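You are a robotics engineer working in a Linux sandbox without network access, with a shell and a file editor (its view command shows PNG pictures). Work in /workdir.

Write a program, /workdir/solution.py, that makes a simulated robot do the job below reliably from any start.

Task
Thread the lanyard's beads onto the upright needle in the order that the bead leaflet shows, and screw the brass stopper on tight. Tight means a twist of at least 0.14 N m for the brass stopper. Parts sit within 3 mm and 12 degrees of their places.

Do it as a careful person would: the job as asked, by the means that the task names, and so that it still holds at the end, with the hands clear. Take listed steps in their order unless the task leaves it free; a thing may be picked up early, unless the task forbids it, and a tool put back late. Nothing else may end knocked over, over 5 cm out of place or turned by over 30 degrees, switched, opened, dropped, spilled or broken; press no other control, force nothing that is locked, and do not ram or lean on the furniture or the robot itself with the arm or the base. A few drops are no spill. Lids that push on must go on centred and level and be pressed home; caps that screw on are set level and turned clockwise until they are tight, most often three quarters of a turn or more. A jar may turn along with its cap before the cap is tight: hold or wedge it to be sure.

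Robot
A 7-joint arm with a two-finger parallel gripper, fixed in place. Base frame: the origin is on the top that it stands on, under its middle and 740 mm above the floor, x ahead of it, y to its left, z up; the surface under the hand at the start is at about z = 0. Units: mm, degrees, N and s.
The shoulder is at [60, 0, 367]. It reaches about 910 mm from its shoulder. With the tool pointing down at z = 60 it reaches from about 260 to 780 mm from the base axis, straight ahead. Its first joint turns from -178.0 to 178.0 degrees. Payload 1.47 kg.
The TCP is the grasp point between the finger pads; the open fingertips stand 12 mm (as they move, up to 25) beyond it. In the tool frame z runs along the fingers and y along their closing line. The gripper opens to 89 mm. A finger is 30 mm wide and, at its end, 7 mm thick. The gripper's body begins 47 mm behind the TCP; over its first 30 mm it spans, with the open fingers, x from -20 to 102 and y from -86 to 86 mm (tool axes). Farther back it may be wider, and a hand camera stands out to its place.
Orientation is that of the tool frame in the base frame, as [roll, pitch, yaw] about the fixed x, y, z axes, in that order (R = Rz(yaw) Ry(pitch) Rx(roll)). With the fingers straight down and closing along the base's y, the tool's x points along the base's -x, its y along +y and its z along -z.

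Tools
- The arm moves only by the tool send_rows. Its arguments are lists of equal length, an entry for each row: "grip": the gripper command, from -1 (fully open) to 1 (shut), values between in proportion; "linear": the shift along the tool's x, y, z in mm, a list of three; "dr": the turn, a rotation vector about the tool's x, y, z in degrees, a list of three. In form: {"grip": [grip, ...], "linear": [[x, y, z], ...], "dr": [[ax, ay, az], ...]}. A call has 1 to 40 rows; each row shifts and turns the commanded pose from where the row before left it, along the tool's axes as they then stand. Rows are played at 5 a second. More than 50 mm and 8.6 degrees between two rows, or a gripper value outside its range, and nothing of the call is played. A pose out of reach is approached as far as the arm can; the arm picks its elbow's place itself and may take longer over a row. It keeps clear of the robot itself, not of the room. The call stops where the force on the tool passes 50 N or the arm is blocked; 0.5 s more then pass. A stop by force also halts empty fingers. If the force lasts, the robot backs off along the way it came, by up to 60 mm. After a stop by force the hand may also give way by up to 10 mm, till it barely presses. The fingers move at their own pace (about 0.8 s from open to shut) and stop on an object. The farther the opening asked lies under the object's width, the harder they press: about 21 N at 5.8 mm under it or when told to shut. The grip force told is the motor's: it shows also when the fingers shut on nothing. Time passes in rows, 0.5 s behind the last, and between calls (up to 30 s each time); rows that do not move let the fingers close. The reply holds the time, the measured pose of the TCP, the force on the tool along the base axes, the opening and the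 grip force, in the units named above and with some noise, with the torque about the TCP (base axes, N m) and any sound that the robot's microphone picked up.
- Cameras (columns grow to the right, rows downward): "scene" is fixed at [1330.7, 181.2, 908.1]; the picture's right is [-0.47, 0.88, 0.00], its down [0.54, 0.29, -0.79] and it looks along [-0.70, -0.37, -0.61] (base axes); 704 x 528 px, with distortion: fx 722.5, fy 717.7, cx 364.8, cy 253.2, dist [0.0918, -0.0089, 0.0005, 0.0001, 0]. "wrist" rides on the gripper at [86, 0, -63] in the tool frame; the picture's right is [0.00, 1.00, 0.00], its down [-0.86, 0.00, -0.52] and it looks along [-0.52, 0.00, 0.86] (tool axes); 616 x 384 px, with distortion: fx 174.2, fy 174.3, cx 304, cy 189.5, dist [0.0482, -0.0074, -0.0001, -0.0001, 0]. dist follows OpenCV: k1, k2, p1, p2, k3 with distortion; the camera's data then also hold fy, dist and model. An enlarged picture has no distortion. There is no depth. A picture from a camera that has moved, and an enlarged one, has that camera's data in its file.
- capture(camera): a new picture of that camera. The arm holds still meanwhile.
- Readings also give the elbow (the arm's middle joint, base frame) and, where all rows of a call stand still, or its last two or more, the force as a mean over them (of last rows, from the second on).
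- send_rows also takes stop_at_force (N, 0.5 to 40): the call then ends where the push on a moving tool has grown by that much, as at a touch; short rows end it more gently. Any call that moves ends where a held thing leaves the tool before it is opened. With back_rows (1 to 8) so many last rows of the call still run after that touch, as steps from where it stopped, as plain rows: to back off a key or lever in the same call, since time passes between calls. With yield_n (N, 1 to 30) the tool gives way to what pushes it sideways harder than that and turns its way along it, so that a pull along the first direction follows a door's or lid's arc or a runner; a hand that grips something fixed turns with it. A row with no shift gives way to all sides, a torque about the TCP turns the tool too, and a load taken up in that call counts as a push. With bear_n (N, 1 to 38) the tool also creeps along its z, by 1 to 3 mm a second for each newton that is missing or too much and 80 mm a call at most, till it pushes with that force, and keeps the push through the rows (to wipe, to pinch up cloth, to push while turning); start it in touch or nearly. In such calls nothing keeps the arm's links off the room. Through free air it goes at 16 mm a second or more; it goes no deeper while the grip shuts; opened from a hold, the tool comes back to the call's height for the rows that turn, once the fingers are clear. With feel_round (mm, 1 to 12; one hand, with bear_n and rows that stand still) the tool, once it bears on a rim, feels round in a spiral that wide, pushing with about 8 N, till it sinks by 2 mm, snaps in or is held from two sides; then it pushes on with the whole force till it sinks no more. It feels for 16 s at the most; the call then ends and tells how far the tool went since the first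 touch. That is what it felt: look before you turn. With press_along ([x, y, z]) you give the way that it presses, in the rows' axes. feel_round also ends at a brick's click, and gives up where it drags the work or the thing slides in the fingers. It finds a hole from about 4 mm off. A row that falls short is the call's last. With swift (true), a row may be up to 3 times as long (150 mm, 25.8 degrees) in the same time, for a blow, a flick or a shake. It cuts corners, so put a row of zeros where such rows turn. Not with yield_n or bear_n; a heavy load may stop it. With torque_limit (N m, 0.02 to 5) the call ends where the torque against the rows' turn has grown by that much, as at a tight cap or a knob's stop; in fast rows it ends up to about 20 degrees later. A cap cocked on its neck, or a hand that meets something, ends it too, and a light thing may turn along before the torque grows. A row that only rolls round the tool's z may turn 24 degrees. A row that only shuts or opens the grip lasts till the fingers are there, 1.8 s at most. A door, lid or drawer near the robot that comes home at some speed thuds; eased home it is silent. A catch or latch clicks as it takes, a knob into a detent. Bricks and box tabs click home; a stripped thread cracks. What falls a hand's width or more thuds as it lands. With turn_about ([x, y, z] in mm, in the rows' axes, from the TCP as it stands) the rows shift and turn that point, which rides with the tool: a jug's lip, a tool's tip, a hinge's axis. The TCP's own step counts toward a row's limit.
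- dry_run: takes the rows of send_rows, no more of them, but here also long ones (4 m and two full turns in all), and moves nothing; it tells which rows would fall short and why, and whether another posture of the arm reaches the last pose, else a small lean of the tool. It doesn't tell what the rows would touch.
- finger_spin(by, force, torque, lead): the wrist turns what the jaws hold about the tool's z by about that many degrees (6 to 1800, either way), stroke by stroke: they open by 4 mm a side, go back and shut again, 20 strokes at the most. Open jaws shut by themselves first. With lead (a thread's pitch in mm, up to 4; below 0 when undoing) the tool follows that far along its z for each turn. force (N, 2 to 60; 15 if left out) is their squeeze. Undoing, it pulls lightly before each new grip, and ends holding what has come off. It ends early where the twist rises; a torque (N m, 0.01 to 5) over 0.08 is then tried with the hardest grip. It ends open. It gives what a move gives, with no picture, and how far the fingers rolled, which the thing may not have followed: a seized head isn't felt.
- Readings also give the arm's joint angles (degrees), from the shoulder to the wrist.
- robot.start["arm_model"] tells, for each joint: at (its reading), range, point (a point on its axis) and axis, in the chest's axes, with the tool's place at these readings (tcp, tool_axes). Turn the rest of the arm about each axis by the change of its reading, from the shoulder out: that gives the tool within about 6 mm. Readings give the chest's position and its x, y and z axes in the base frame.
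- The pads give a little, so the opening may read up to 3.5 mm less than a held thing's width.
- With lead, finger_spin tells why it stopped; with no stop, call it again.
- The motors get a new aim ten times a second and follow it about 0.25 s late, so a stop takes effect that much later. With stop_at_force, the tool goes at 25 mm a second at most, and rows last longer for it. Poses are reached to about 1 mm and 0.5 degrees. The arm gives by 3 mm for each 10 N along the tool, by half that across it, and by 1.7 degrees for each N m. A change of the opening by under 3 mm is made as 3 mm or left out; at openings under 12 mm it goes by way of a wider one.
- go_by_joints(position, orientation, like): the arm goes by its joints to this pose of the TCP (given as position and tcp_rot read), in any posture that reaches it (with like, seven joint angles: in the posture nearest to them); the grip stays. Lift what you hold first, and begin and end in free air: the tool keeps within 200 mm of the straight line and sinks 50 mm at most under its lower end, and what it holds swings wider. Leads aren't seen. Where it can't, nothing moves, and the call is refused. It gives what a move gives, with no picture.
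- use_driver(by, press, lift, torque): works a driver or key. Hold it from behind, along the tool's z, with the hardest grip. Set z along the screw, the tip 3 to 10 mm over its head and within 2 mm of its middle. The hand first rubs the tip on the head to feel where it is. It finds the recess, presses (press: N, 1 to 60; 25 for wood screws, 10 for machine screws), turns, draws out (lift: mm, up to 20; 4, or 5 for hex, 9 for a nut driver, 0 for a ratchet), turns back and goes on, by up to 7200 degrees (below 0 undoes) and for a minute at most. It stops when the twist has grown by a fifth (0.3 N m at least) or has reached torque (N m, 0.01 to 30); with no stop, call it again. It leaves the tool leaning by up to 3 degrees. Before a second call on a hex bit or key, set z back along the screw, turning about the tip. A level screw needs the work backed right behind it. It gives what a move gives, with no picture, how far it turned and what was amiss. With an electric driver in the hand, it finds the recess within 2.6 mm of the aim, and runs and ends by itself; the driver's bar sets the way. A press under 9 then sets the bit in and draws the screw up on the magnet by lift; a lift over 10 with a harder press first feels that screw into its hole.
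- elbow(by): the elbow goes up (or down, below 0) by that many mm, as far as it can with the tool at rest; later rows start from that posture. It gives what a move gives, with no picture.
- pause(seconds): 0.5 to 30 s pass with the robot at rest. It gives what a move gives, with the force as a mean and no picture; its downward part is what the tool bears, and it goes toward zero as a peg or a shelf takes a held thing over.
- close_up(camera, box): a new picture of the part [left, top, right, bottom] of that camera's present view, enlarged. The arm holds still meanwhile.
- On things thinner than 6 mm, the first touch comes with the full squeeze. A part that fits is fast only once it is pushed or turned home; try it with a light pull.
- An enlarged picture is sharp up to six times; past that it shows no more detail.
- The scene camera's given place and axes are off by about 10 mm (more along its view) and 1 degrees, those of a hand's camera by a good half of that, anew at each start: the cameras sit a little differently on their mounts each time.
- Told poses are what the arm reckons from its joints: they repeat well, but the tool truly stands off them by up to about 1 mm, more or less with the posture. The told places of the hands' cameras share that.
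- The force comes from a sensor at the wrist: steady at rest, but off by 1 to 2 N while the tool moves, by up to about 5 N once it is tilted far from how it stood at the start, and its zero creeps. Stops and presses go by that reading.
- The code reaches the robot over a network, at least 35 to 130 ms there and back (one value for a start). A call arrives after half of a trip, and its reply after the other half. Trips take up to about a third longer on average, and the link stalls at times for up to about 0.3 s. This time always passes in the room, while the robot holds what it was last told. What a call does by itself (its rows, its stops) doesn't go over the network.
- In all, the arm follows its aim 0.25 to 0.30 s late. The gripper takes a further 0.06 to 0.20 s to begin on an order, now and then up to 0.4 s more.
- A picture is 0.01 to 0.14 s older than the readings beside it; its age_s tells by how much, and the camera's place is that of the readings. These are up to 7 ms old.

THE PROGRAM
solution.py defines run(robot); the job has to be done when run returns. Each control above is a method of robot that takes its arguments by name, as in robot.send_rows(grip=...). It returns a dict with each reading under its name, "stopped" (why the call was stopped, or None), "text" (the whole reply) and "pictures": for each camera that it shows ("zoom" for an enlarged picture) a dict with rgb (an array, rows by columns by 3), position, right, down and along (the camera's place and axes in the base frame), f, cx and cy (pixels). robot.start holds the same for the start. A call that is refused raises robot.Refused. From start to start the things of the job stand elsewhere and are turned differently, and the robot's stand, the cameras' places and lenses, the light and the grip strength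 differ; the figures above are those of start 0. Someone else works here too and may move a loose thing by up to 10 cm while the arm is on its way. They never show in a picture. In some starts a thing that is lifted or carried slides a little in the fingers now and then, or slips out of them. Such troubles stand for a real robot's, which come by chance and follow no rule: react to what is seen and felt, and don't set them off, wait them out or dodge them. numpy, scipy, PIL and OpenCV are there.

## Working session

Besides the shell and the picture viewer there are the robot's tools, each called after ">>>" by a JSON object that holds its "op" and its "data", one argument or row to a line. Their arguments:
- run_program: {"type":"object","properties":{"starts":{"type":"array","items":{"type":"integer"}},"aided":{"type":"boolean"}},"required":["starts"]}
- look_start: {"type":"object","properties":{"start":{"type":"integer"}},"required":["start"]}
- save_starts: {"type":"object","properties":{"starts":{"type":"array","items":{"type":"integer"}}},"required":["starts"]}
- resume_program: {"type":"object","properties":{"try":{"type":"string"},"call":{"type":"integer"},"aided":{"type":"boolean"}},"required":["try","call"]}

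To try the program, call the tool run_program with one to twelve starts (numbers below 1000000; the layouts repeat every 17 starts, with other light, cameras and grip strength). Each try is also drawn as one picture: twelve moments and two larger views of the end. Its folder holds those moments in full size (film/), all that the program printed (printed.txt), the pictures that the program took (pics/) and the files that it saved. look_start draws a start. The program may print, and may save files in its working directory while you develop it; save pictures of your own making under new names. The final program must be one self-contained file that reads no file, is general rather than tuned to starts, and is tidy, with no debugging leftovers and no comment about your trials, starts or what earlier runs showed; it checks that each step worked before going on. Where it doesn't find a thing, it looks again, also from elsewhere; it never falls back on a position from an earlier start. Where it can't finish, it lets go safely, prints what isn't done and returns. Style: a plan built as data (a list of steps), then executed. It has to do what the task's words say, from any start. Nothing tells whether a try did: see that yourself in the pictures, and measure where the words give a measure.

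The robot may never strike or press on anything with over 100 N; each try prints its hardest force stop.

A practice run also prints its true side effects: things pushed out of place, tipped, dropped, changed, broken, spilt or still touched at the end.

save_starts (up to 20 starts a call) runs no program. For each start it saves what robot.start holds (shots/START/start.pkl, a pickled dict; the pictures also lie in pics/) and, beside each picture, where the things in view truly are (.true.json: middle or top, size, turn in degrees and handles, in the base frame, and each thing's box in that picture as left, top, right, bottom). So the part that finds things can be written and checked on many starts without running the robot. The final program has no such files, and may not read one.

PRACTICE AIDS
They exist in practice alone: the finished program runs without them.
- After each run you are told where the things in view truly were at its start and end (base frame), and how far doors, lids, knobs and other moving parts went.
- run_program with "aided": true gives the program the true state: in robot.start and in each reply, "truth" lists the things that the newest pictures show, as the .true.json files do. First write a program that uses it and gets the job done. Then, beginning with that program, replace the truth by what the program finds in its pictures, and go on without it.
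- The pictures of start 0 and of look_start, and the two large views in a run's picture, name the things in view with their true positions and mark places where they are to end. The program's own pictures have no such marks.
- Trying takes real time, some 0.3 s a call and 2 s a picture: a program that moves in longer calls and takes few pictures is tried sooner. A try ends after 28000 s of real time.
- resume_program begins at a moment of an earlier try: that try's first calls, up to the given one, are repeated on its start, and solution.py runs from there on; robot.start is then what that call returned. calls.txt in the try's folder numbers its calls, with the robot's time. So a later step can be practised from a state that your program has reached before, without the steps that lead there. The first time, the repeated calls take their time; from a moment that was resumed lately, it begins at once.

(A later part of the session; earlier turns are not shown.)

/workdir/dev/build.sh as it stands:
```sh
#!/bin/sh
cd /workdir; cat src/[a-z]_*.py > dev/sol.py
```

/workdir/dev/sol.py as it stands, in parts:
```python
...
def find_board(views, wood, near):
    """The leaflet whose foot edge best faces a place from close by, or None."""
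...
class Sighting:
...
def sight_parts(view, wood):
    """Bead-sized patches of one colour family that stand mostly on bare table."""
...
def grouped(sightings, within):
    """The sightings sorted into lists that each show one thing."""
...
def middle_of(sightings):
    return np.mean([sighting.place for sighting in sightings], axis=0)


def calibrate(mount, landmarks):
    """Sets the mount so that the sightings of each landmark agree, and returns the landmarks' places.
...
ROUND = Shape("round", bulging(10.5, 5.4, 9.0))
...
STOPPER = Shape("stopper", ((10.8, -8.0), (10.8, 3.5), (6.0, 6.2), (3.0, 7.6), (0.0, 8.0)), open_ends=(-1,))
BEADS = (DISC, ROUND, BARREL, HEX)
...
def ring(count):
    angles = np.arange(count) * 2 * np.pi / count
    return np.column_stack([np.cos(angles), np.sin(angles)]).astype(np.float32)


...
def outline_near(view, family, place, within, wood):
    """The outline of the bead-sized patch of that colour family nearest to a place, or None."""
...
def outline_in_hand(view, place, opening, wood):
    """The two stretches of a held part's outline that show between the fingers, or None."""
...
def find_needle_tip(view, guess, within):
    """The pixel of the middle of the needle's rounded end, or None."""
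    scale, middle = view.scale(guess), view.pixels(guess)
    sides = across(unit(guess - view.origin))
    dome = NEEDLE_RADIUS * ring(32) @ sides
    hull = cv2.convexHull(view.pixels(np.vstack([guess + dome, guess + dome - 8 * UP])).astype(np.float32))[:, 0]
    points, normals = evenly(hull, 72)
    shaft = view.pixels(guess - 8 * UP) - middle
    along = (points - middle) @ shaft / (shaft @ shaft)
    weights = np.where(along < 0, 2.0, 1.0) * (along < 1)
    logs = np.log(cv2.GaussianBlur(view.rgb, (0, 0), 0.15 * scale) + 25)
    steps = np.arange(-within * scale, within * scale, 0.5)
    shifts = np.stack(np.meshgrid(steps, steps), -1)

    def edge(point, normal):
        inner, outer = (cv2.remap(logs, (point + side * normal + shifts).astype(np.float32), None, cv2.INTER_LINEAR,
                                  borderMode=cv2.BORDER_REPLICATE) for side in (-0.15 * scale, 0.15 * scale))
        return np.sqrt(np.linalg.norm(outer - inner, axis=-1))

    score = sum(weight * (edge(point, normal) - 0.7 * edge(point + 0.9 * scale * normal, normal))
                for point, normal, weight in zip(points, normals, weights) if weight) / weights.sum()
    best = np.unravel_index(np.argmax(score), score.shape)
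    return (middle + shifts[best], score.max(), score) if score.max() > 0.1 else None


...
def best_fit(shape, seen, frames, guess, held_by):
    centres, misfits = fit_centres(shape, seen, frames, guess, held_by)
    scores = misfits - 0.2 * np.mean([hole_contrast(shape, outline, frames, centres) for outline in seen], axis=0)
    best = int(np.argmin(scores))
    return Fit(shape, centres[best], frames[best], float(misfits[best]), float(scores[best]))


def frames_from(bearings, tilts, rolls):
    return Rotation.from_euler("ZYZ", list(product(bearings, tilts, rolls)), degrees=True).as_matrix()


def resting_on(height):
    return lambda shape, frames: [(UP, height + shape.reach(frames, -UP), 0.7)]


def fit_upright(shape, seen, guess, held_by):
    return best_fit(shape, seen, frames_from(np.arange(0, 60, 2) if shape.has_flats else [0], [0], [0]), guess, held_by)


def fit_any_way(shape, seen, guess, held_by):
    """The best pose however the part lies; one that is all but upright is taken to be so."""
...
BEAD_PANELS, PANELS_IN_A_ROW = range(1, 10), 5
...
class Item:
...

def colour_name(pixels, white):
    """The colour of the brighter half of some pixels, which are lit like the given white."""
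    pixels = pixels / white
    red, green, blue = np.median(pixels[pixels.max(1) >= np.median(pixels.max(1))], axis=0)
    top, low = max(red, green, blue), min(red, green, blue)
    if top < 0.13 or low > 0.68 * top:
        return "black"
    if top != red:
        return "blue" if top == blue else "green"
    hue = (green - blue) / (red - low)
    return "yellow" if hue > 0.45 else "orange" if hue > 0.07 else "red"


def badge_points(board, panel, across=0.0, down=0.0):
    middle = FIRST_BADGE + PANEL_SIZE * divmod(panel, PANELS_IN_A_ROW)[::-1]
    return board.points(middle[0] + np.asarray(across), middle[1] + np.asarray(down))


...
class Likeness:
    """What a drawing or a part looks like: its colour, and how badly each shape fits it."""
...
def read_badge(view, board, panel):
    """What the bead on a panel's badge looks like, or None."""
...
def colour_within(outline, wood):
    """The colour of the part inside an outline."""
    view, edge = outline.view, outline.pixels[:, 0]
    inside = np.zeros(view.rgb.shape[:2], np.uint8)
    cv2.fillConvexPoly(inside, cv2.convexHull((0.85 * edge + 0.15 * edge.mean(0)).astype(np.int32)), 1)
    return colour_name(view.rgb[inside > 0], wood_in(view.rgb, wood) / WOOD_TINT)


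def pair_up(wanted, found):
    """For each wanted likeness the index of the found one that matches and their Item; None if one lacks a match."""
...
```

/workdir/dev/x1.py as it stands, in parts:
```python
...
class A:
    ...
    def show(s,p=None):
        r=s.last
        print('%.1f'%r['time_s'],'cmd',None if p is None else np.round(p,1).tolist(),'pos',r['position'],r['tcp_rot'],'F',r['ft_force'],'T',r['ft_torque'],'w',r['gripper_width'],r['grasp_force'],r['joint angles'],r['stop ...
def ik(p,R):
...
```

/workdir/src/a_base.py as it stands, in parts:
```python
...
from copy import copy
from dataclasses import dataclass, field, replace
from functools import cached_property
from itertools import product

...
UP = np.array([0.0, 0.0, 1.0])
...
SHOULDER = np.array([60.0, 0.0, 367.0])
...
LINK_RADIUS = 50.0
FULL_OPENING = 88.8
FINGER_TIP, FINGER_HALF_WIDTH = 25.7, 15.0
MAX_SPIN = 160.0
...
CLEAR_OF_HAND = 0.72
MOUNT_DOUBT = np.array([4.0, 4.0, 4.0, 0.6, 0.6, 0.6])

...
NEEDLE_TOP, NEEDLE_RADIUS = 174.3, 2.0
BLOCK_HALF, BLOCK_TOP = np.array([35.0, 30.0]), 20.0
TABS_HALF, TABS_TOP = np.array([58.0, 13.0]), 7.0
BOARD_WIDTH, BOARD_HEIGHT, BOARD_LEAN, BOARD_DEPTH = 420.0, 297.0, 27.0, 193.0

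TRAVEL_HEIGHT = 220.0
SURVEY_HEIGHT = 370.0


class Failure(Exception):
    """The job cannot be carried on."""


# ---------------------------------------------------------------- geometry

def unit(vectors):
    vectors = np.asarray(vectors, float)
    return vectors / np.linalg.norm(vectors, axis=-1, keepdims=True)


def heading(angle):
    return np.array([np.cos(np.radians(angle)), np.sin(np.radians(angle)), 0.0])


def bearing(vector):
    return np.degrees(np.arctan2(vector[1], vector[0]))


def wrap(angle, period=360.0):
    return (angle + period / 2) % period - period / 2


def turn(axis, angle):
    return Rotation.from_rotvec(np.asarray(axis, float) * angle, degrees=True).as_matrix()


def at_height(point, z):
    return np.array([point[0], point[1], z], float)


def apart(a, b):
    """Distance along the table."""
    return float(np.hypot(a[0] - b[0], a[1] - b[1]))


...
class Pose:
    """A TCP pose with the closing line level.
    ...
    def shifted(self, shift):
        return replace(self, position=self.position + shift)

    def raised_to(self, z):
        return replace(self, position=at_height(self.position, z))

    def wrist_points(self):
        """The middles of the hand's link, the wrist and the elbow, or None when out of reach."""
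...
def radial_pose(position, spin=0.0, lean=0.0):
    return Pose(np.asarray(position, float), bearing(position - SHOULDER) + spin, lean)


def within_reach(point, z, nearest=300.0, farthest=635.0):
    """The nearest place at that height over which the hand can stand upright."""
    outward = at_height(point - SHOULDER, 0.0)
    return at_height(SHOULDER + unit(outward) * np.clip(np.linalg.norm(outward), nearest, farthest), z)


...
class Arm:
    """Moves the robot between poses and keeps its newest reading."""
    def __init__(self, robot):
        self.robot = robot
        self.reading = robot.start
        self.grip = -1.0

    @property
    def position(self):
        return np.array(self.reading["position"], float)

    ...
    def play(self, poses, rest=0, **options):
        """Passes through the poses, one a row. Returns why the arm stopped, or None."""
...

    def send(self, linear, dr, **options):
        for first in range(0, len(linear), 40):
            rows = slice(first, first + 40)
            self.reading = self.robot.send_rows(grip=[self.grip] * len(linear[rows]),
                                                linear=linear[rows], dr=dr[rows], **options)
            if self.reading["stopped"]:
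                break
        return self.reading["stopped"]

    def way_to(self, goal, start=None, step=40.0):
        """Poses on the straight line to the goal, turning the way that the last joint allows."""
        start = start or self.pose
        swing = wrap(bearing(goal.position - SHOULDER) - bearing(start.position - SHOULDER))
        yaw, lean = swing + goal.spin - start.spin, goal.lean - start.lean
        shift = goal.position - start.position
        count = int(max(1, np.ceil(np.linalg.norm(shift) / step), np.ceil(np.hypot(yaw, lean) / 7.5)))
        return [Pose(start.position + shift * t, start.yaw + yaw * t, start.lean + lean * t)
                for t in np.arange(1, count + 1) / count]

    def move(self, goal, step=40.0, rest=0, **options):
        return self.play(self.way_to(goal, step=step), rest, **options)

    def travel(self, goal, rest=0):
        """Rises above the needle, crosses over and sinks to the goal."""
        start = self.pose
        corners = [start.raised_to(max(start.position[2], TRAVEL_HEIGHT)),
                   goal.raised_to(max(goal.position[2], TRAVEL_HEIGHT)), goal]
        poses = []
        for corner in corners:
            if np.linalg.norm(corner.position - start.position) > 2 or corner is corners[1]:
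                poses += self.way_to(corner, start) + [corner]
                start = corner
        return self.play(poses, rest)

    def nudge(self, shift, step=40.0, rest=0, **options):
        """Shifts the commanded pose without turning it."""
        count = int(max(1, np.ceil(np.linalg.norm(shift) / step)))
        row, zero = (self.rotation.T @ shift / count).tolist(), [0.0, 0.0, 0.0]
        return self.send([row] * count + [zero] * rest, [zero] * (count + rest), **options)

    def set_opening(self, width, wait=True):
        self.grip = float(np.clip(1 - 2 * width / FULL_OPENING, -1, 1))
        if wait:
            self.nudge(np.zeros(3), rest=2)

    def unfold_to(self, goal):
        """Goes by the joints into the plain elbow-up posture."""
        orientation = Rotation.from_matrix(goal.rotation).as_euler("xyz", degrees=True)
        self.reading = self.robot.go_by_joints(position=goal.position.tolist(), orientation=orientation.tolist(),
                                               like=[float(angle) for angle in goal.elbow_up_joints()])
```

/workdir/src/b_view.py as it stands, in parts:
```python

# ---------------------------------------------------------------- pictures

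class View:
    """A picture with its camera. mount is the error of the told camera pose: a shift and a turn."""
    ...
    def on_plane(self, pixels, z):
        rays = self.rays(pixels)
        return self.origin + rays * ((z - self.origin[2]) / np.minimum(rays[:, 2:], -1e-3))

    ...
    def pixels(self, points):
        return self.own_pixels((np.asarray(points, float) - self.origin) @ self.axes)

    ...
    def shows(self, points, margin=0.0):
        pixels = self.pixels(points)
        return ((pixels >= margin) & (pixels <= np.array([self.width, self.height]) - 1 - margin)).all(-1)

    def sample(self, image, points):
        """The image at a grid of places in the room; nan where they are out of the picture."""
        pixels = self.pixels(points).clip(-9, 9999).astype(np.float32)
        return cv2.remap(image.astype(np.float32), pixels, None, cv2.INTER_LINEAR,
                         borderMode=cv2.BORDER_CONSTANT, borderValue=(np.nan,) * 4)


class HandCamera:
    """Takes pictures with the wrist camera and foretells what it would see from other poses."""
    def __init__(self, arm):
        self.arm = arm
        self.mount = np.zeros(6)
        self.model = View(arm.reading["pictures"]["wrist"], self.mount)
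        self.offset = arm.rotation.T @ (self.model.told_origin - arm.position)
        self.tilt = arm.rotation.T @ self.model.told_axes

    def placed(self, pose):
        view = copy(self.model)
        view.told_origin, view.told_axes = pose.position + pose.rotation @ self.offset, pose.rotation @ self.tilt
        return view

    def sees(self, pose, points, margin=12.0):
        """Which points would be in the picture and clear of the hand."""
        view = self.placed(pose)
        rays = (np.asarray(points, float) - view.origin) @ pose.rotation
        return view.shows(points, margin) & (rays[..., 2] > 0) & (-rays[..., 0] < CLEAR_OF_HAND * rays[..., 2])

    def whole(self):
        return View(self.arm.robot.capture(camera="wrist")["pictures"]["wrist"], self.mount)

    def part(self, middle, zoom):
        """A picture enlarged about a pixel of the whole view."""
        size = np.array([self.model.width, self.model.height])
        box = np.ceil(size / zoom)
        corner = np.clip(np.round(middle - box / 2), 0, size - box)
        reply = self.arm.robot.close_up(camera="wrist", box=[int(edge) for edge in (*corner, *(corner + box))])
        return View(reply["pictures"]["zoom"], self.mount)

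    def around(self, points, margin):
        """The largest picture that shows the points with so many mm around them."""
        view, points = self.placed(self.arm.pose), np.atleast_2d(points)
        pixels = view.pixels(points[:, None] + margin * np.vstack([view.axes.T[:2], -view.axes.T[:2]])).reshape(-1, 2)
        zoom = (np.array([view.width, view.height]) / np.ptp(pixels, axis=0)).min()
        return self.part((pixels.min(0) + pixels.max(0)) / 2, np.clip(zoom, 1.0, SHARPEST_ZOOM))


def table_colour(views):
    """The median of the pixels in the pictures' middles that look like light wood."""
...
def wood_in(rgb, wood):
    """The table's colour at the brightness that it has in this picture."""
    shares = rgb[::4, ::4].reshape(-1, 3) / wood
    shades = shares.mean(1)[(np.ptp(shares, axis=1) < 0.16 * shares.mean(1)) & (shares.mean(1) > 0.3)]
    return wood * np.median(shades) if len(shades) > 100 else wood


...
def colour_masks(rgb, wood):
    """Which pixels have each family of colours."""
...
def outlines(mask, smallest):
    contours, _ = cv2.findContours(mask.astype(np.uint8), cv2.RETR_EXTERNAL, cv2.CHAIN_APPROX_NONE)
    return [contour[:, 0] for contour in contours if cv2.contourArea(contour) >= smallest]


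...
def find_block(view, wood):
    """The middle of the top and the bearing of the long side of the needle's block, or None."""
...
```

View /workdir/view/m.png

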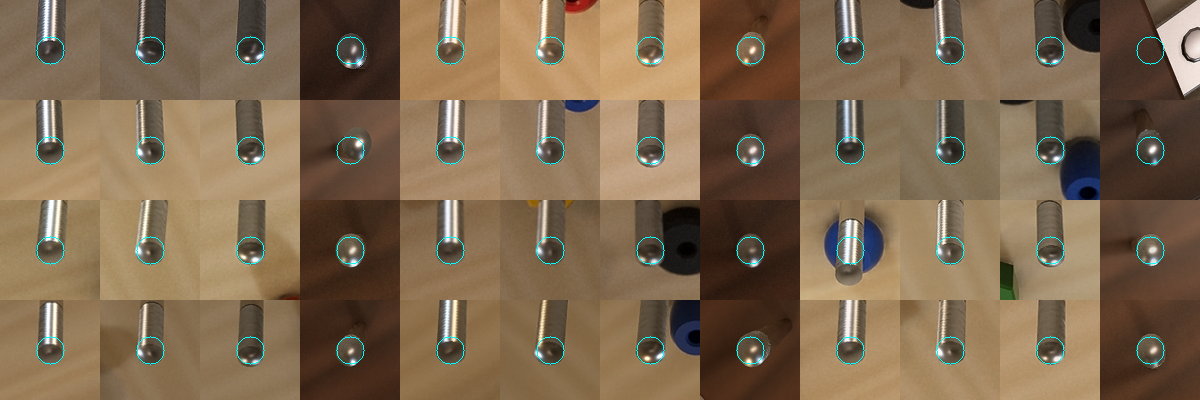

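```bash
cd /workdir; cat > src/f_plan.py <<'E'


# ---------------------------------------------------------------- room for the hand

FINGER_LIFT = 1.0
STEEPEST_LEAN = 64.0
STAND_LOW, STAND_HIGH = np.array([-130.0, -135.0, 85.0]), np.array([160.0, 210.0, 85.0])


def finger_tip(opening):
    """How far the fingertips stand beyond the TCP."""
    return float(np.interp(opening, [20.0, 40.0, 60.0, FULL_OPENING], [FINGER_TIP, 24.7, 21.8, 12.0]))


def hand_boxes(opening):
    """The low and high corners, in the tool frame, of boxes that hold the hand."""
    half, tip = opening / 2, finger_tip(opening)
    boxes = [((-15.5, half, tip - 10), (15.5, half + 7, tip)), ((-15.5, -half - 7, tip - 10), (15.5, -half, tip)),
             ((-15.5, half, -17), (15.5, half + 14, tip - 10)), ((-15.5, -half - 14, -17), (15.5, -half, tip - 10)),
             ((-13, -half - 50, -60), (13, half + 50, -17)), ((-30, -52, -82), (30, 52, -47)),
             ((-37, -50, -152), (37, 50, -82)), ((-56, -25, -118), (0, 25, -82)), ((0, -15, -125), (109, 15, -63))]
    return np.array(boxes, float).transpose(1, 0, 2)


def lattice(low, high, spacing):
    axes = [np.linspace(a, b, 1 + int(np.ceil((b - a) / spacing))) for a, b in zip(low, high)]
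    return np.stack(np.meshgrid(*axes), -1).reshape(-1, len(axes))


def balls(points, radius):
    return np.column_stack([points, np.full(len(points), radius)])


@dataclass(eq=False)
class Part:
    """A loose part. Its item is None until it is recognised, its fit while its pose is in doubt."""
    family: str
    place: np.ndarray
    item: Item = None
    fit: Fit = None


class Bench:
    """What is known to stand on the table."""

    def __init__(self, needle, block_yaw, board, views, wood):
        self.needle, self.block_yaw, self.board = at_height(needle, 0.0), block_yaw, board
        self.stack_top = BLOCK_TOP
        self.parts = []
        self.bare_maps = [(view, colour_masks(view.rgb, wood)["table"]) for view in views]

    def is_bare(self, points):
        """Which places on the table some picture has shown as bare wood."""
        shares = [view.sample(mask, points.reshape(1, -1, 3))[0] for view, mask in self.bare_maps]
        return np.nan_to_num(shares).max(0) > 0.5

    def bare_share(self, place, radius):
        points = place + np.concatenate([share * radius * ring(12) for share in (0.2, 0.6, 1.0)]) @ np.eye(3)[:2]
        return float(self.is_bare(points).mean())

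    def over_block(self, place, half, margin=0.0):
        return bool((abs((place - self.needle) @ turn(UP, self.block_yaw))[:2] < half + margin).all())

    def ground_at(self, place):
        return BLOCK_TOP if self.over_block(place, BLOCK_HALF) else 0.0

    def behind_leaflet_foot(self, points):
        return (points - self.board.foot) @ heading(self.board.back)

    def hides(self, eye, point):
        """Whether the leaflet or the needle stands between a camera and a point."""
        line = np.linspace(point, eye, 60)
        behind = self.behind_leaflet_foot(line) - line[:, 2] * np.tan(np.radians(BOARD_LEAN))
        beside = abs((line - self.board.foot) @ heading(self.board.back + 90))
        off_needle = np.hypot(*(line - self.needle)[:, :2].T) - np.where(line[:, 2] < self.stack_top, 26, 15)
        return bool(((behind > 0) & (beside < BOARD_WIDTH / 2) & (line[:, 2] < 270)).any()
                    or ((off_needle < 0) & (line[:, 2] > point[2] + 25) & (line[:, 2] < NEEDLE_TOP)).any())

    def obstacles(self, without=None):
        """Balls (x, y, z, radius) that fill what the hand must keep off."""
        block = np.vstack([lattice([*(4 - BLOCK_HALF), 6.0], [*(BLOCK_HALF - 4), BLOCK_TOP - 4], 10.0),
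                           lattice([*(4 - TABS_HALF), TABS_TOP - 5], [*(TABS_HALF - 4), TABS_TOP - 5], 9.0)])
        others = [part.place for part in self.parts if part is not without]
        return np.vstack([
            balls(self.needle + block @ turn(UP, self.block_yaw).T, 6.0),
            balls(self.needle + lattice([0, 0, BLOCK_TOP], [0, 0, NEEDLE_TOP - 2], 6.0), 7.0),
            balls(self.needle + lattice([0, 0, 10.0], [0, 0, self.stack_top - 10], 8.0), 16.0),
            balls(self.board.points(*lattice([0, 0], [BOARD_WIDTH, BOARD_HEIGHT], 15.0).T), 5.0),
            balls(lattice(STAND_LOW, STAND_HIGH, 30.0), 22.0),
            balls(np.reshape(others, (-1, 3)), 14.0)])

    def clearance(self, pose, opening, obstacles):
        """The least gap between the arm and the room; below zero if the pose cannot be taken."""
        joints = pose.wrist_points()
        if joints is None:
            return -np.inf
        low, high = hand_boxes(opening)
        own = ((obstacles[:, :3] - pose.position) @ pose.rotation)[:, None]
        gaps = [np.linalg.norm(own - np.clip(own, low, high), axis=-1).min(1)]
        chain = np.vstack([pose.position - 150 * pose.rotation[:, 2], joints])
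        for start, end in zip(chain, chain[1:]):
            share = np.clip((obstacles[:, :3] - start) @ (end - start) / ((end - start) ** 2).sum(), 0, 1)
            gaps.append(np.linalg.norm(obstacles[:, :3] - start - share[:, None] * (end - start), axis=1) - LINK_RADIUS)
        body = np.array([corner for box in zip(low[4:], high[4:]) for corner in product(*zip(*box))])
        body = pose.position + body @ pose.rotation.T
        return min((np.min(gaps, axis=0) - obstacles[:, 3]).min(), body[:, 2].min() - 6,
                   joints[:, 2].min() - LINK_RADIUS - 5, BOARD_DEPTH - self.behind_leaflet_foot(body).max())

    def room_for(self, pose, opening, obstacles):
        """The clearance of a pose that is come to from straight above."""
        above = pose.raised_to(TRAVEL_HEIGHT)
        return self.clearance(pose, opening, obstacles) if above.wrist_points() is not None else -np.inf


# ---------------------------------------------------------------- grasps

@dataclass(frozen=True)
class Grasp:
    """A way to take a part: "thread" it as it is held, or first "erect" or "shift" it on the table."""
    purpose: str
    yaw: float
    lean: float
    offset: float
    opening: float

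    def pose_at(self, fit):
        """The pose with the part's middle at the offset along the tool's x and the fingers just off the ground."""
        sine, cosine = np.sin(np.radians(self.lean)), np.cos(np.radians(self.lean))
        height = fit.shape.reach(fit.frame, -UP) - FINGER_LIFT
        depth = FINGER_TIP - (height - self.offset * sine - FINGER_HALF_WIDTH * abs(sine)) / cosine
        pose = Pose(fit.centre, self.yaw, self.lean)
        return pose.shifted(-pose.rotation @ [self.offset, 0.0, depth])


def possible_grasps(fit):
    """Grasps of a part, each with how little it is liked."""
    shape, outward = fit.shape, bearing(fit.centre - SHOULDER)
    every_way = outward + np.arange(-150.0, 151.0, 10.0)
    lengthwise = [bearing(fit.axis)] + [bearing(-fit.axis)] * (len(shape.open_ends) == 2 and fit.tilt > 75)
    if fit.tilt == 0:
        yaws = bearing(fit.frame[:, 0]) + 90 + np.arange(0, 360, 60) if shape.has_flats else every_way
    elif fit.tilt > 150 or shape is ROUND:
        yaws = every_way
    else:
        yaws = bearing(fit.axis) + np.arange(0, 360, 90)
    height = shape.reach(fit.frame, -UP) - FINGER_LIFT
    for spare, dislike in ((16.0, 0.0), (8.0, 0.6)):
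        opening = 24.0 + spare if fit.tilt else shape.width + spare
        if fit.tilt == 0:
            for yaw in yaws:
                yield dislike, Grasp("thread", yaw, 0.0, 0.0, opening)
        else:
            for yaw, slant in product(yaws if fit.tilt > 150 else lengthwise, (0, 7, -7, 14, -14)):
                lean = float(np.clip(STEEPEST_LEAN - fit.tilt, -8, 0))
                yield dislike + abs(slant) / 10, Grasp("erect", yaw + slant, lean, -5.5, opening)
        for yaw in yaws:
            for offset in (0.0, 8.0, -8.0):
                yield dislike + 4 + abs(offset) / 20, Grasp("shift", yaw, 0.0, offset, opening)
            for lean in (-30, -20, -12, 12, 18, 24, 30, 36, 42, 48, 54, 60):
                inset = 1.3 * height / (1.3 * abs(np.sin(np.radians(lean))) + np.cos(np.radians(lean)))
                yield dislike + 4 + abs(lean) / 20, Grasp("shift", yaw, lean, np.sign(lean) * (inset - FINGER_HALF_WIDTH), opening)


def choose_grasp(bench, part, tried):
    """The best grasp for which there is room, or None. Grasps like those already tried are liked less."""
    obstacles, ranked = bench.obstacles(without=part), []
    for dislike, grasp in possible_grasps(part.fit):
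        pose = grasp.pose_at(part.fit)
        sideways = abs(grasp.lean * np.sin(np.radians(pose.spin)))
        repeats = sum(old.purpose == grasp.purpose and abs(wrap(old.yaw - grasp.yaw)) < 25 for old in tried)
        if sideways < 45:
            ranked.append((dislike + abs(pose.spin) / 250 + sideways / 25 + 0.8 * repeats, grasp, pose))
    best, least = None, np.inf
    for dislike, grasp, pose in sorted(ranked, key=lambda entry: entry[0]):
        if dislike >= least:
            break
        room = bench.room_for(pose, grasp.opening, obstacles)
        if room > 0 and dislike + max(0, 8 - room) / 6 < least:
            best, least = grasp, dislike + max(0, 8 - room) / 6
    return best


@dataclass(frozen=True)
class Hold:
    """A part in the fingers: its middle and frame in the tool frame."""
    part: Part
    shape: Shape
    centre: np.ndarray
    frame: np.ndarray

    def centre_at(self, pose):
        return pose.position + pose.rotation @ self.centre

    def set_at(self, place, yaw, lean):
        """The pose in which the part or a finger just touches the table, with the part over that place."""
        pose = Pose(at_height(place, 0.0), yaw, lean)
        rotation = pose.rotation
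        fingers = FINGER_HALF_WIDTH * abs(rotation[2, 0]) - FINGER_TIP * rotation[2, 2] + (rotation @ self.centre)[2]
        return pose.shifted(max(self.shape.reach(rotation @ self.frame, -UP), fingers) * UP - rotation @ self.centre)


def choose_spot(bench, hold, lean, spin, near):
    """The pose in which to set a held part on a free, well reachable spot near a place, or None."""
    obstacles = bench.obstacles(without=hold.part)
    low = obstacles[obstacles[:, 2] < 40]
    middle = bearing(bench.needle - SHOULDER)
    spots = [at_height(SHOULDER + reach * heading(middle + swing), 0.0)
             for reach in np.arange(520.0 if lean > 45 else 400.0, 661.0, 20.0) for swing in np.arange(-40.0, 41.0, 2.5)]

    def dislike(spot):
        gap = (np.hypot(*(low[:, :2] - spot[:2]).T) - low[:, 3]).min()
        return apart(spot, near) / 200 + max(0, 70 - gap) / 8 + max(0, 120 - apart(spot, bench.needle)) / 10

    for spot in sorted(spots, key=dislike):
        pose = hold.set_at(spot, bearing(spot - SHOULDER) + spin, lean)
        if bench.behind_leaflet_foot(spot) < -50 and bench.bare_share(spot, 70) > 0.85 \
                and bench.room_for(pose, 44.0, obstacles) > 6 \
                and (lean < 45 or bench.bare_share(at_height(pose.wrist_points()[1], 0.0), 45) > 0.6):
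            return pose
    return None
E
cat > src/g_job.py <<'E'


# ---------------------------------------------------------------- the job

SURVEY_STATIONS = ((-70.0, 120.0, 90.0), (60.0, 100.0, 0.0), (60.0, -100.0, 0.0), (-70.0, -120.0, -90.0))
HOVER = 45.0
TOUCH_FORCE = 3.0
TIGHTENING_TORQUE, THREAD_PITCH = 0.2, 0.7
ATTEMPTS = 14


class Job:
    def __init__(self, robot):
        self.robot, self.arm = robot, Arm(robot)
        self.camera = HandCamera(self.arm)
        self.wood = self.bench = self.hold = self.needle_yaw = None
        self.landmarks, self.order, self.table_heights = [], [], []

    # ------------------------------------------------------------ moving about

    def travel(self, goal, rest=0):
        """Goes to a pose over the lowest way that is clear."""
        arm, without = self.arm, self.hold and self.hold.part
        obstacles = self.bench.obstacles(without)
        for height in (LOW_HEIGHT, TRAVEL_HEIGHT, SURVEY_HEIGHT):
            start, end = (pose.raised_to(max(pose.position[2], height)) for pose in (arm.pose, goal))
            crossing = arm.way_to(end, start, step=15.0)
            known = height == SURVEY_HEIGHT or all(self.bench.behind_leaflet_foot(pose.position) < 20 for pose in crossing)
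            if known and all(self.bench.clearance(pose, arm.opening, obstacles) > 10 for pose in crossing):
                break
        arm.pass_through([start, end, goal], 25.0 if self.hold else 40.0, rest)

    def view_from(self, points, rate, places):
        """Goes to the best rated pose over those places from which the points can be seen."""
        obstacles, now = self.bench.obstacles(), self.arm.pose
        poses = [radial_pose(place, spin, lean) for place in places for spin in range(-135, 136, 15)
                 for lean in (0, 15, 30) if lean * abs(spin) < 1400]
        poses = [pose for pose in poses if self.camera.sees(pose, points).all()]
        for pose in sorted(poses, key=lambda pose: rate(self.camera.placed(pose).origin) + pose.lean / 60
                           + apart(pose.position, now.position) / 800 + abs(pose.spin - now.spin) / 300):
            if self.bench.behind_leaflet_foot(pose.position) < -30 and self.bench.clearance(pose, FULL_OPENING, obstacles) > 15:
                self.travel(pose, rest=1)
                return
        raise Mishap("there is no place to look from")

    def look_at(self, point, earlier=()):
        """A close-up of something on the table, from another side than the earlier views."""
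        def rate(eye):
            toward = unit(eye - point)
            nearest = max([toward @ unit(view.origin - point) for view in earlier], default=0.0)
            return abs(np.degrees(np.arccos(toward[2])) - 32) / 20 + 6 * max(0, nearest - 0.68) + 3 * self.bench.hides(eye, point)

        self.view_from(point[None], rate, point * [1, 1, 0] + lattice([-270, -270, TRAVEL_HEIGHT], [270, 270, TRAVEL_HEIGHT], 60.0))
        return self.camera.around(point, 30.0)

    def look_down(self, place, spin):
        """Two pictures that together show the table around a place."""
        pose = radial_pose(within_reach(place, SURVEY_HEIGHT), spin)
        if self.bench:
            self.travel(pose, rest=1)
        else:
            self.arm.move(pose, rest=1)
        return [self.camera.part(np.array([column, 0.29]) * self.camera.size, 2.0) for column in (0.31, 0.68)]

    def stations_around(self, place, spread=1.0):
        outward = bearing(place - SHOULDER)
        return [(place + spread * (out * heading(outward) + left * heading(outward + 90)), spin)
                for out, left, spin in SURVEY_STATIONS]

    # ------------------------------------------------------------ getting to know the table

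    def first_sight_of_block(self):
        """Where the needle's block roughly is."""
        pictures, facing = self.robot.start["pictures"], bearing(self.arm.position - SHOULDER)
        for swing in (0, 45, -45, 90, -90, None):
            for view in (View(pictures["scene"]), View(pictures["wrist"])):
                found = find_block(view, table_colour([view]))
                if found:
                    yield found[0]
            if swing is not None:
                self.arm.unfold_to(radial_pose(at_height(SHOULDER + 330 * heading(facing + swing), SURVEY_HEIGHT + 50)))
                pictures = {name: self.robot.capture(camera=name)["pictures"][name] for name in ("scene", "wrist")}

    def survey(self):
        for guess in self.first_sight_of_block():
            self.arm.unfold_to(radial_pose(within_reach(guess, SURVEY_HEIGHT + 40)))
            views = [view for station in self.stations_around(guess) for view in self.look_down(*station)]
            self.wood = table_colour(views)
            sightings = [sighting for view in views for sighting in sight_parts(view, self.wood)]
            self.landmarks = [(group, 8.0, 2.0, 0.6) for group in grouped(sightings, 28.0) if len(group) > 1]
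            if len(self.landmarks) < 4:
                continue
            calibrate(self.camera.mount, self.landmarks)
            blocks = [block for block in (find_block(view, self.wood) for view in views) if block]
            if len(blocks) < 2:
                continue
            middle, yaws = np.median([block[0] for block in blocks], axis=0), np.array([block[1] for block in blocks])
            board = find_board(views, self.wood, middle)
            if board:
                self.bench = Bench(middle, yaws[0] + np.median(wrap(yaws - yaws[0], 180)), board, views, self.wood)
                self.note(sightings)
                return
        raise Failure("the needle and the leaflet were not found")

    def note(self, sightings):
        """Adds the things sighted to the loose parts, unless they are known or are no parts."""
        bench = self.bench
        for group in sorted(grouped(sightings, 14.0), key=lambda group: (group[0].family == "black", -len(group))):
            place, family = middle_of(group), group[0].family
            drawn = -5 < bench.behind_leaflet_foot(place) and all(bench.hides(one.view.origin, place) for one in group)
            metal = family == "black" and not bench.over_block(place, BLOCK_HALF) and bench.over_block(place, TABS_HALF, 4.0)
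            threaded = any(np.linalg.norm(np.cross(one.view.rays(one.pixel)[0], at_height(bench.needle, z) - one.view.origin)) < 9
                           for one in group for z in np.arange(BLOCK_TOP, bench.stack_top, 5.0))
            if not (drawn or metal or threaded or any(apart(part.place, place) < 14 for part in bench.parts)):
                bench.parts.append(Part(family, place))

    def measure_needle(self):
        """Finds the needle's tip from several sides, which also settles the camera's mount."""
        bench, views = self.bench, []

        def cluttered(pose):
            eye = self.camera.placed(pose).origin
            behind = [eye + (point - eye) * eye[2] / (eye[2] - point[2])
                      for point in (at_height(bench.needle, NEEDLE_TOP), pose.position - 18 * UP)]
            return sum(1 - bench.bare_share(place, 40) + sum(apart(part.place, place) < 40 for part in bench.parts)
                       for place in behind)

        def look(spin, aside):
            poses = [radial_pose(at_height(bench.needle, TRAVEL_HEIGHT), spin + change) for change in (0, 15, -15, 30, -30)]
            pose = min((pose.shifted(aside * pose.rotation[:, 1]) for pose in poses), key=lambda pose: round(cluttered(pose), 1))
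            self.travel(pose, rest=2)
            views.append(self.camera.around(at_height(bench.needle, NEEDLE_TOP), 14.0))

        for rounds in (((-100, 0), (100, 0), (0, 70), (0, 0)), ((-50, -60), (50, 60), (20, 0)), ((-130, 0), (130, 0), (-20, 0))):
            for spin, aside in rounds:
                look(spin, aside)
            tip = at_height(bench.needle, NEEDLE_TOP - NEEDLE_RADIUS)
            for within in (9.0, 1.5):
                seen = [Sighting("tip", find_needle_tip(view, tip, within), view) for view in views]
                tip = calibrate(self.camera.mount, self.landmarks + [(seen, NEEDLE_TOP - NEEDLE_RADIUS, 0.5, 0.15)])[-1]
            places = np.array([one.view.on_plane(one.pixel, tip[2])[0] for one in seen])
            agree = np.linalg.norm(places - tip, axis=1) < 0.6
            if agree[-1] and agree.sum() >= 4:
                bench.needle, self.needle_yaw = at_height(places[-1], 0.0), self.arm.pose.yaw
                return
        raise Failure("the needle's tip was not found")

    def read_badges(self, slant):
        """What the beads on the leaflet look like, in their order; None for those that cannot be read."""
        board = self.bench.board
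        badges = np.array([badge_points(board, panel) for panel in BEAD_PANELS])
        normal = unit(np.cross(board.points(0, 1) - board.points(0, 0), board.points(1, 0) - board.points(0, 0)))

        def rate(eye):
            return -4000 * ((eye - badges) @ normal / ((eye - badges) ** 2).sum(1)).min()

        places = lattice([-240, slant - 40, SURVEY_HEIGHT], [-60, slant + 40, SURVEY_HEIGHT], 40.0)
        self.view_from(board.points(*lattice([60, 10], [410, 130], 400.0).T), rate, board.foot + places @ turn(UP, board.back).T)
        likenesses = {}
        for columns in ((0, 1, 2), (3, 4)):
            panels = [panel for panel in BEAD_PANELS if panel % PANELS_IN_A_ROW in columns]
            corners = [badge_points(board, panel, *lattice([-22, -22], [22, 22], 44.0).T) for panel in panels]
            view = self.camera.around(np.concatenate(corners), 0.0)
            likenesses.update({panel: read_badge(view, board, panel) for panel in panels})
        return [likenesses[panel] for panel in BEAD_PANELS]

    def size_up(self, part):
        """What an upright part looks like, and its pose for each shape; None if nothing is there."""
        def rate(eye):
            return max(0, np.degrees(np.arccos(unit(eye - part.place)[2])) - 30) / 8 + 3 * self.bench.hides(eye, part.place)

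        pose = self.arm.pose
        if not self.camera.sees(pose, part.place, 25.0) or rate(self.camera.placed(pose).origin) > 0.9:
            self.view_from(part.place + lattice([-40, -40, 0], [40, 40, 0], 80.0), rate,
                           part.place * [1, 1, 0] + lattice([-240, -240, 300], [240, 240, 300], 80.0))
        outline = outline_near(self.camera.around(part.place, 25.0), part.family, part.place, 15.0, self.wood)
        if outline is None:
            return None
        guess = outline.view.on_plane(outline.pixels[:, 0].mean(0), 8.0)[0]
        fits = {shape: fit_upright(shape, [outline], guess, resting_on(0.0)) for shape in (*BEADS, STOPPER)}
        return Likeness(colour_within(outline, self.wood), {shape: fit.misfit for shape, fit in fits.items()}), fits

    def take_stock(self):
        """Reads the leaflet and finds a part for each of its pictures."""
        bench, sized = self.bench, {}
        for slant, spread in ((0, 0.0), (50, 1.4), (-50, 0.6), (0, 1.8)):
            if spread:
                for station in self.stations_around(bench.needle, spread):
                    self.note([one for view in self.safely_down(*station) for one in sight_parts(view, self.wood)])
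            wanted = self.read_badges(slant) + [Likeness("yellow", {STOPPER: 0.1})]
            waiting = list(bench.parts)
            while waiting:
                part = min(waiting, key=lambda part: apart(part.place, self.camera.placed(self.arm.pose).origin))
                waiting.remove(part)
                sized[part] = self.size_up(part)
            bench.parts = [part for part in bench.parts if sized[part]]
            pairs = all(wanted) and pair_up(wanted, [sized[part][0] for part in bench.parts])
            if pairs:
                for index, item in pairs:
                    part = bench.parts[index]
                    part.item, part.fit = item, sized[part][1][item.shape]
                    part.place = part.fit.centre
                self.order = [item for _, item in pairs[:-1]]
                return
        raise Failure("the parts on the table could not be matched with the leaflet")

    def safely_down(self, place, spin):
        """Looks down on a place, keeping in front of the leaflet."""
        too_far = max(0.0, self.bench.behind_leaflet_foot(place) + 40)
        return self.look_down(place - too_far * heading(self.bench.board.back), spin)

    # ------------------------------------------------------------ finding a part

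    def examine(self, part, item):
        """Looks at a part from several sides to learn its pose. Forgets it if it is not there."""
        bench, views, seen, fit = self.bench, [], [], None
        shapes = {other.shape for other in (*self.order, BRASS_STOPPER) if other.family == part.family}
        while len(views) < 4 and (len(seen) < 2 or len(seen) < 3 and fit.tilt > 0):
            views.append(self.look_at(part.place, views))
            outline = outline_near(views[-1], part.family, part.place, 22.0, self.wood)
            if outline is None and not seen:
                break
            if outline:
                seen.append(outline)
                part.place = outline.view.on_plane(outline.pixels[:, 0].mean(0), part.place[2])[0]
            if len(seen) > 1:
                guess = crossing_point(seen)
                fit = min((fit_any_way(shape, seen, guess, resting_on(bench.ground_at(guess))) for shape in shapes),
                          key=lambda fit: fit.score)
        if fit is None or fit.misfit > 0.45:
            bench.parts.remove(part)
            return
        colours = [colour_within(outline, self.wood) for outline in seen]
        part.item, part.fit, part.place = Item(max(colours, key=colours.count), fit.shape), fit, fit.centre

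    def searches(self, near):
        """Takes one look after another, ever farther from a place, and notes the parts that each shows."""
        needle = self.bench.needle
        stations = [(near, 0.0), *self.stations_around(needle), None, *self.stations_around(needle, 2.2), None]
        for station in stations:
            if station:
                views = self.safely_down(*station)
                self.note([one for view in views for one in sight_parts(view, self.wood)])
            else:
                self.note(self.sight_from_afar())
            yield

    def sight_from_afar(self):
        """What the fixed camera shows, shifted so that the block is where it belongs."""
        view = View(self.robot.capture(camera="scene")["pictures"]["scene"])
        wood = table_colour([view])
        block = find_block(view, wood)
        if block and apart(block[0], self.bench.needle) < 40:
            view.told_origin += at_height(self.bench.needle - block[0], 0.0)
        return sight_parts(view, wood)

    def locate(self, item, near):
        """A part that is the item, with its pose."""
        def candidates():
            parts = [part for part in self.bench.parts
                     if part.item == item or part.item is None and part.family == item.family]
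            return sorted(parts, key=lambda part: (part.item is None, part.fit is None, apart(part.place, near)))

        for _ in chain([None], self.searches(near)):
            while candidates():
                part = candidates()[0]
                if part.fit:
                    return part
                self.examine(part, item)
        raise Failure(f"the {item} was not found")

    # ------------------------------------------------------------ handling a part

    def touch_down(self, pose, slack):
        """Sinks straight to a pose until something is touched. Returns how far above the pose that was."""
        arm = self.arm
        if not arm.move(pose.shifted(slack * UP), step=5.0, stop_at_force=TOUCH_FORCE + 1):
            arm.move(pose.shifted(-3 * UP), step=1.2, stop_at_force=TOUCH_FORCE)
        return arm.position[2] - pose.position[2]

    def pick(self, part, grasp):
        """Takes a part, after a last look from close by."""
        arm, old = self.arm, part.fit
        arm.set_opening(grasp.opening, wait=False)
        self.travel(grasp.pose_at(old).shifted(HOVER * UP), rest=1)
        outline = outline_near(self.camera.around(old.centre, 24.0), part.family, old.centre, 20.0, self.wood)
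        part.fit = None
        if outline is None:
            self.bench.parts.remove(part)
            raise Mishap("it is no longer there")
        ground = resting_on(self.bench.ground_at(old.centre))
        fit = best_fit(old.shape, [outline], old.frame @ frames_from(range(-8, 9, 2), [0], [0]), old.centre, ground)
        part.place = fit.centre
        if fit.misfit > 0.35 or apart(fit.centre, old.centre) > 5:
            raise Mishap("it has moved")
        if fit.shape.has_flats and fit.tilt == 0:
            grasp = replace(grasp, yaw=grasp.yaw + wrap(bearing(fit.frame[:, 0]) - bearing(old.frame[:, 0])))
        pose = grasp.pose_at(fit)
        closing = (FINGER_TIP - finger_tip(grasp.opening)) * np.cos(np.radians(grasp.lean))
        arm.move(pose.shifted((HOVER - 10) * UP))
        table = self.touch_down(pose.shifted(-(FINGER_LIFT + closing) * UP), 4.0)
        if table > 3.5:
            raise Mishap("a finger came down on something")
        self.table_heights.append(table)
        arm.move(pose.shifted(table * UP), rest=1)
        arm.close()
        width = fit.shape.reach(fit.frame, pose.rotation[:, 1]) * 2
        if not width - 3.5 < arm.opening < width + 2:
            arm.set_opening(grasp.opening)
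            raise Mishap("the fingers did not close on it")
        centre = (fit.centre + (table - np.median(self.table_heights)) * UP - arm.position) @ arm.rotation
        self.hold = Hold(part, fit.shape, centre * [1, 0, 1], arm.rotation.T @ fit.frame)
        arm.holding = True
        return fit

    def let_go(self):
        self.arm.holding = False
        self.arm.set_opening(self.arm.opening + 13)
        self.hold = None

    def put_down(self, lean, spin):
        """Sets the held part on a free spot."""
        arm, hold = self.arm, self.hold
        pose = choose_spot(self.bench, hold, lean, spin, arm.position)
        if pose is None:
            raise Failure("there is no free spot on the table")
        if lean > 45 and arm.pose.lean < 30:
            self.travel(replace(pose, lean=20.0).raised_to(TRAVEL_HEIGHT))
        self.travel(pose.shifted(20 * UP))
        self.touch_down(pose.shifted(np.median(self.table_heights) * UP), 5.0)
        arm.nudge(0.5 * UP)
        hold.part.place, hold.part.fit = hold.centre_at(arm.pose), None
        self.let_go()
        if lean > 45:
            self.travel(replace(pose, lean=20.0).raised_to(TRAVEL_HEIGHT))

    def relay(self, grasp, fit):
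        """Sets the held part down where, and so that, it can be taken better."""
        if grasp.purpose == "erect":
            self.put_down(min(grasp.lean + fit.tilt, STEEPEST_LEAN), 0.0)
        else:
            lying = wrap(grasp.yaw - bearing(fit.axis)) if 0 < fit.tilt < 150 and grasp.lean == 0 else 0.0
            self.put_down(grasp.lean, float(np.clip(lying, -120, 120)))

    def bring_over_needle(self):
        """Carries the held part to the needle and looks how it sits in the fingers."""
        arm, hold, bench = self.arm, self.hold, self.bench
        yaw = self.needle_yaw
        if hold.shape.has_flats:
            flat = bearing(Pose(bench.needle, yaw).rotation @ hold.frame[:, 0])
            yaw += wrap(bench.block_yaw - flat, 60.0)
        self.travel(Pose(at_height(bench.needle, TRAVEL_HEIGHT), yaw), rest=1)
        expected = arm.position + arm.rotation @ hold.centre
        view = self.camera.around(expected, 20.0)
        outline = outline_in_hand(view, expected, arm.opening, self.wood)
        fit = outline and fit_in_hand(hold.shape, outline, expected, arm.rotation @ hold.frame, arm.rotation[:, 1])
        if fit is None or fit.tilt > 0 or fit.misfit > 0.4 or np.linalg.norm(fit.centre - expected) > 2.0:
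            raise Mishap("it has shifted in the fingers")
        self.hold = replace(hold, centre=(fit.centre - arm.position) @ arm.rotation * [1, 0, 1])
        return yaw

    def over_tip(self, yaw, depth):
        """The pose in which the needle is so deep in the held part."""
        pose = Pose(at_height(self.bench.needle, NEEDLE_TOP - depth + self.hold.shape.half_height), yaw)
        return pose.shifted(-pose.rotation @ self.hold.centre)

    def enter(self, yaw, depth):
        """Lowers the held part so deep onto the needle. Returns how deep it got."""
        arm, correction = self.arm, np.zeros(3)
        tip = self.over_tip(yaw, 0.0).position
        for _ in range(4):
            arm.settle(self.over_tip(yaw, -3.0).shifted(correction))
            arm.nudge(-(arm.position[2] - tip[2] + depth) * UP, step=1.5, stop_at_force=5.0)
            reached = tip[2] - arm.position[2]
            if reached > depth - 2.5:
                break
            push = at_height(arm.reading["ft_force"], 0.0)
            correction = at_height(arm.position - tip, 0.0) + 0.8 * push / max(np.linalg.norm(push), 1.5)
            arm.nudge((reached + 3) * UP)
        return reached

    def on_needle(self, item):
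        """Whether the item is seen as the top of the stack."""
        bench = self.bench
        centre = at_height(bench.needle, bench.stack_top + item.shape.half_height)
        for change in (0, 70, -70):
            pose = Pose(at_height(bench.needle, TRAVEL_HEIGHT), self.needle_yaw + change)
            self.travel(pose.shifted(max(0.0, 0.7 * (TRAVEL_HEIGHT + 63 - centre[2]) - 86) * pose.rotation[:, 0]), rest=1)
            if seen_on_needle(self.camera.around(centre, 24.0), item, centre, self.wood):
                return True
        return False

    def slide_on(self, item, yaw):
        """Leads the held bead down the needle and lets it go."""
        arm, room = self.arm, NEEDLE_TOP - self.bench.stack_top
        if self.enter(yaw, min(9.0, room - 3)) < 5:
            raise Mishap("it did not go onto the needle")
        lowest = max(self.over_tip(yaw, room - 4).position[2], NEEDLE_TOP - 34)
        if arm.position[2] > lowest + 2:
            arm.nudge((lowest - arm.position[2]) * UP, step=5.0, stop_at_force=6.0)
        self.let_go()

    def screw_on(self, item, yaw):
        """Sets the held stopper on the needle's thread and turns it until it is tight."""
        arm = self.arm
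        if self.enter(yaw, 6.0) < 3:
            raise Mishap("it did not go onto the needle")
        arm.nudge(-6 * UP, step=1.0, stop_at_force=4.0)
        self.hold, arm.holding = None, False
        for _ in range(5):
            arm.reading = self.robot.finger_spin(by=1080, force=20, torque=TIGHTENING_TORQUE, lead=THREAD_PITCH)
            if "torque" in (arm.reading["stopped"] or ""):
                arm.set_opening(36.0)
                return
        raise Failure("the stopper did not come tight")

    def mount(self, item, put_on):
        """Gets the item onto the needle, starting over whenever something goes wrong on the way."""
        bench, tried, near = self.bench, [], self.bench.needle
        for _ in range(ATTEMPTS):
            try:
                part = self.locate(item, near)
                near, grasp = part.place, choose_grasp(bench, part, tried)
                if grasp is None:
                    raise Failure(f"there is no room to take the {item}")
                tried.append(grasp)
                fit = self.pick(part, grasp)
                if grasp.purpose != "thread":
                    self.relay(grasp, fit)
                    tried.clear()
                    continue
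                put_on(item, self.bring_over_needle())
                bench.parts.remove(part)
            except Mishap as mishap:
                print(f"  {item}: {mishap}")
                near = self.arm.position
                if not self.recover():
                    continue
            if self.on_needle(item):
                bench.stack_top += 2 * item.shape.half_height
                return
            print(f"  {item}: it is not on the needle")
        raise Failure(f"the {item} could not be put on")

    def recover(self):
        """Frees the hand after a mishap. Returns whether a part was lost right over the needle."""
        arm, hold = self.arm, self.hold
        if hold and arm.opening > 10:
            try:
                self.put_down(0.0, 0.0)
            except Dropped:
                pass
        lost = self.hold is not None
        if lost:
            self.bench.parts.remove(hold.part)
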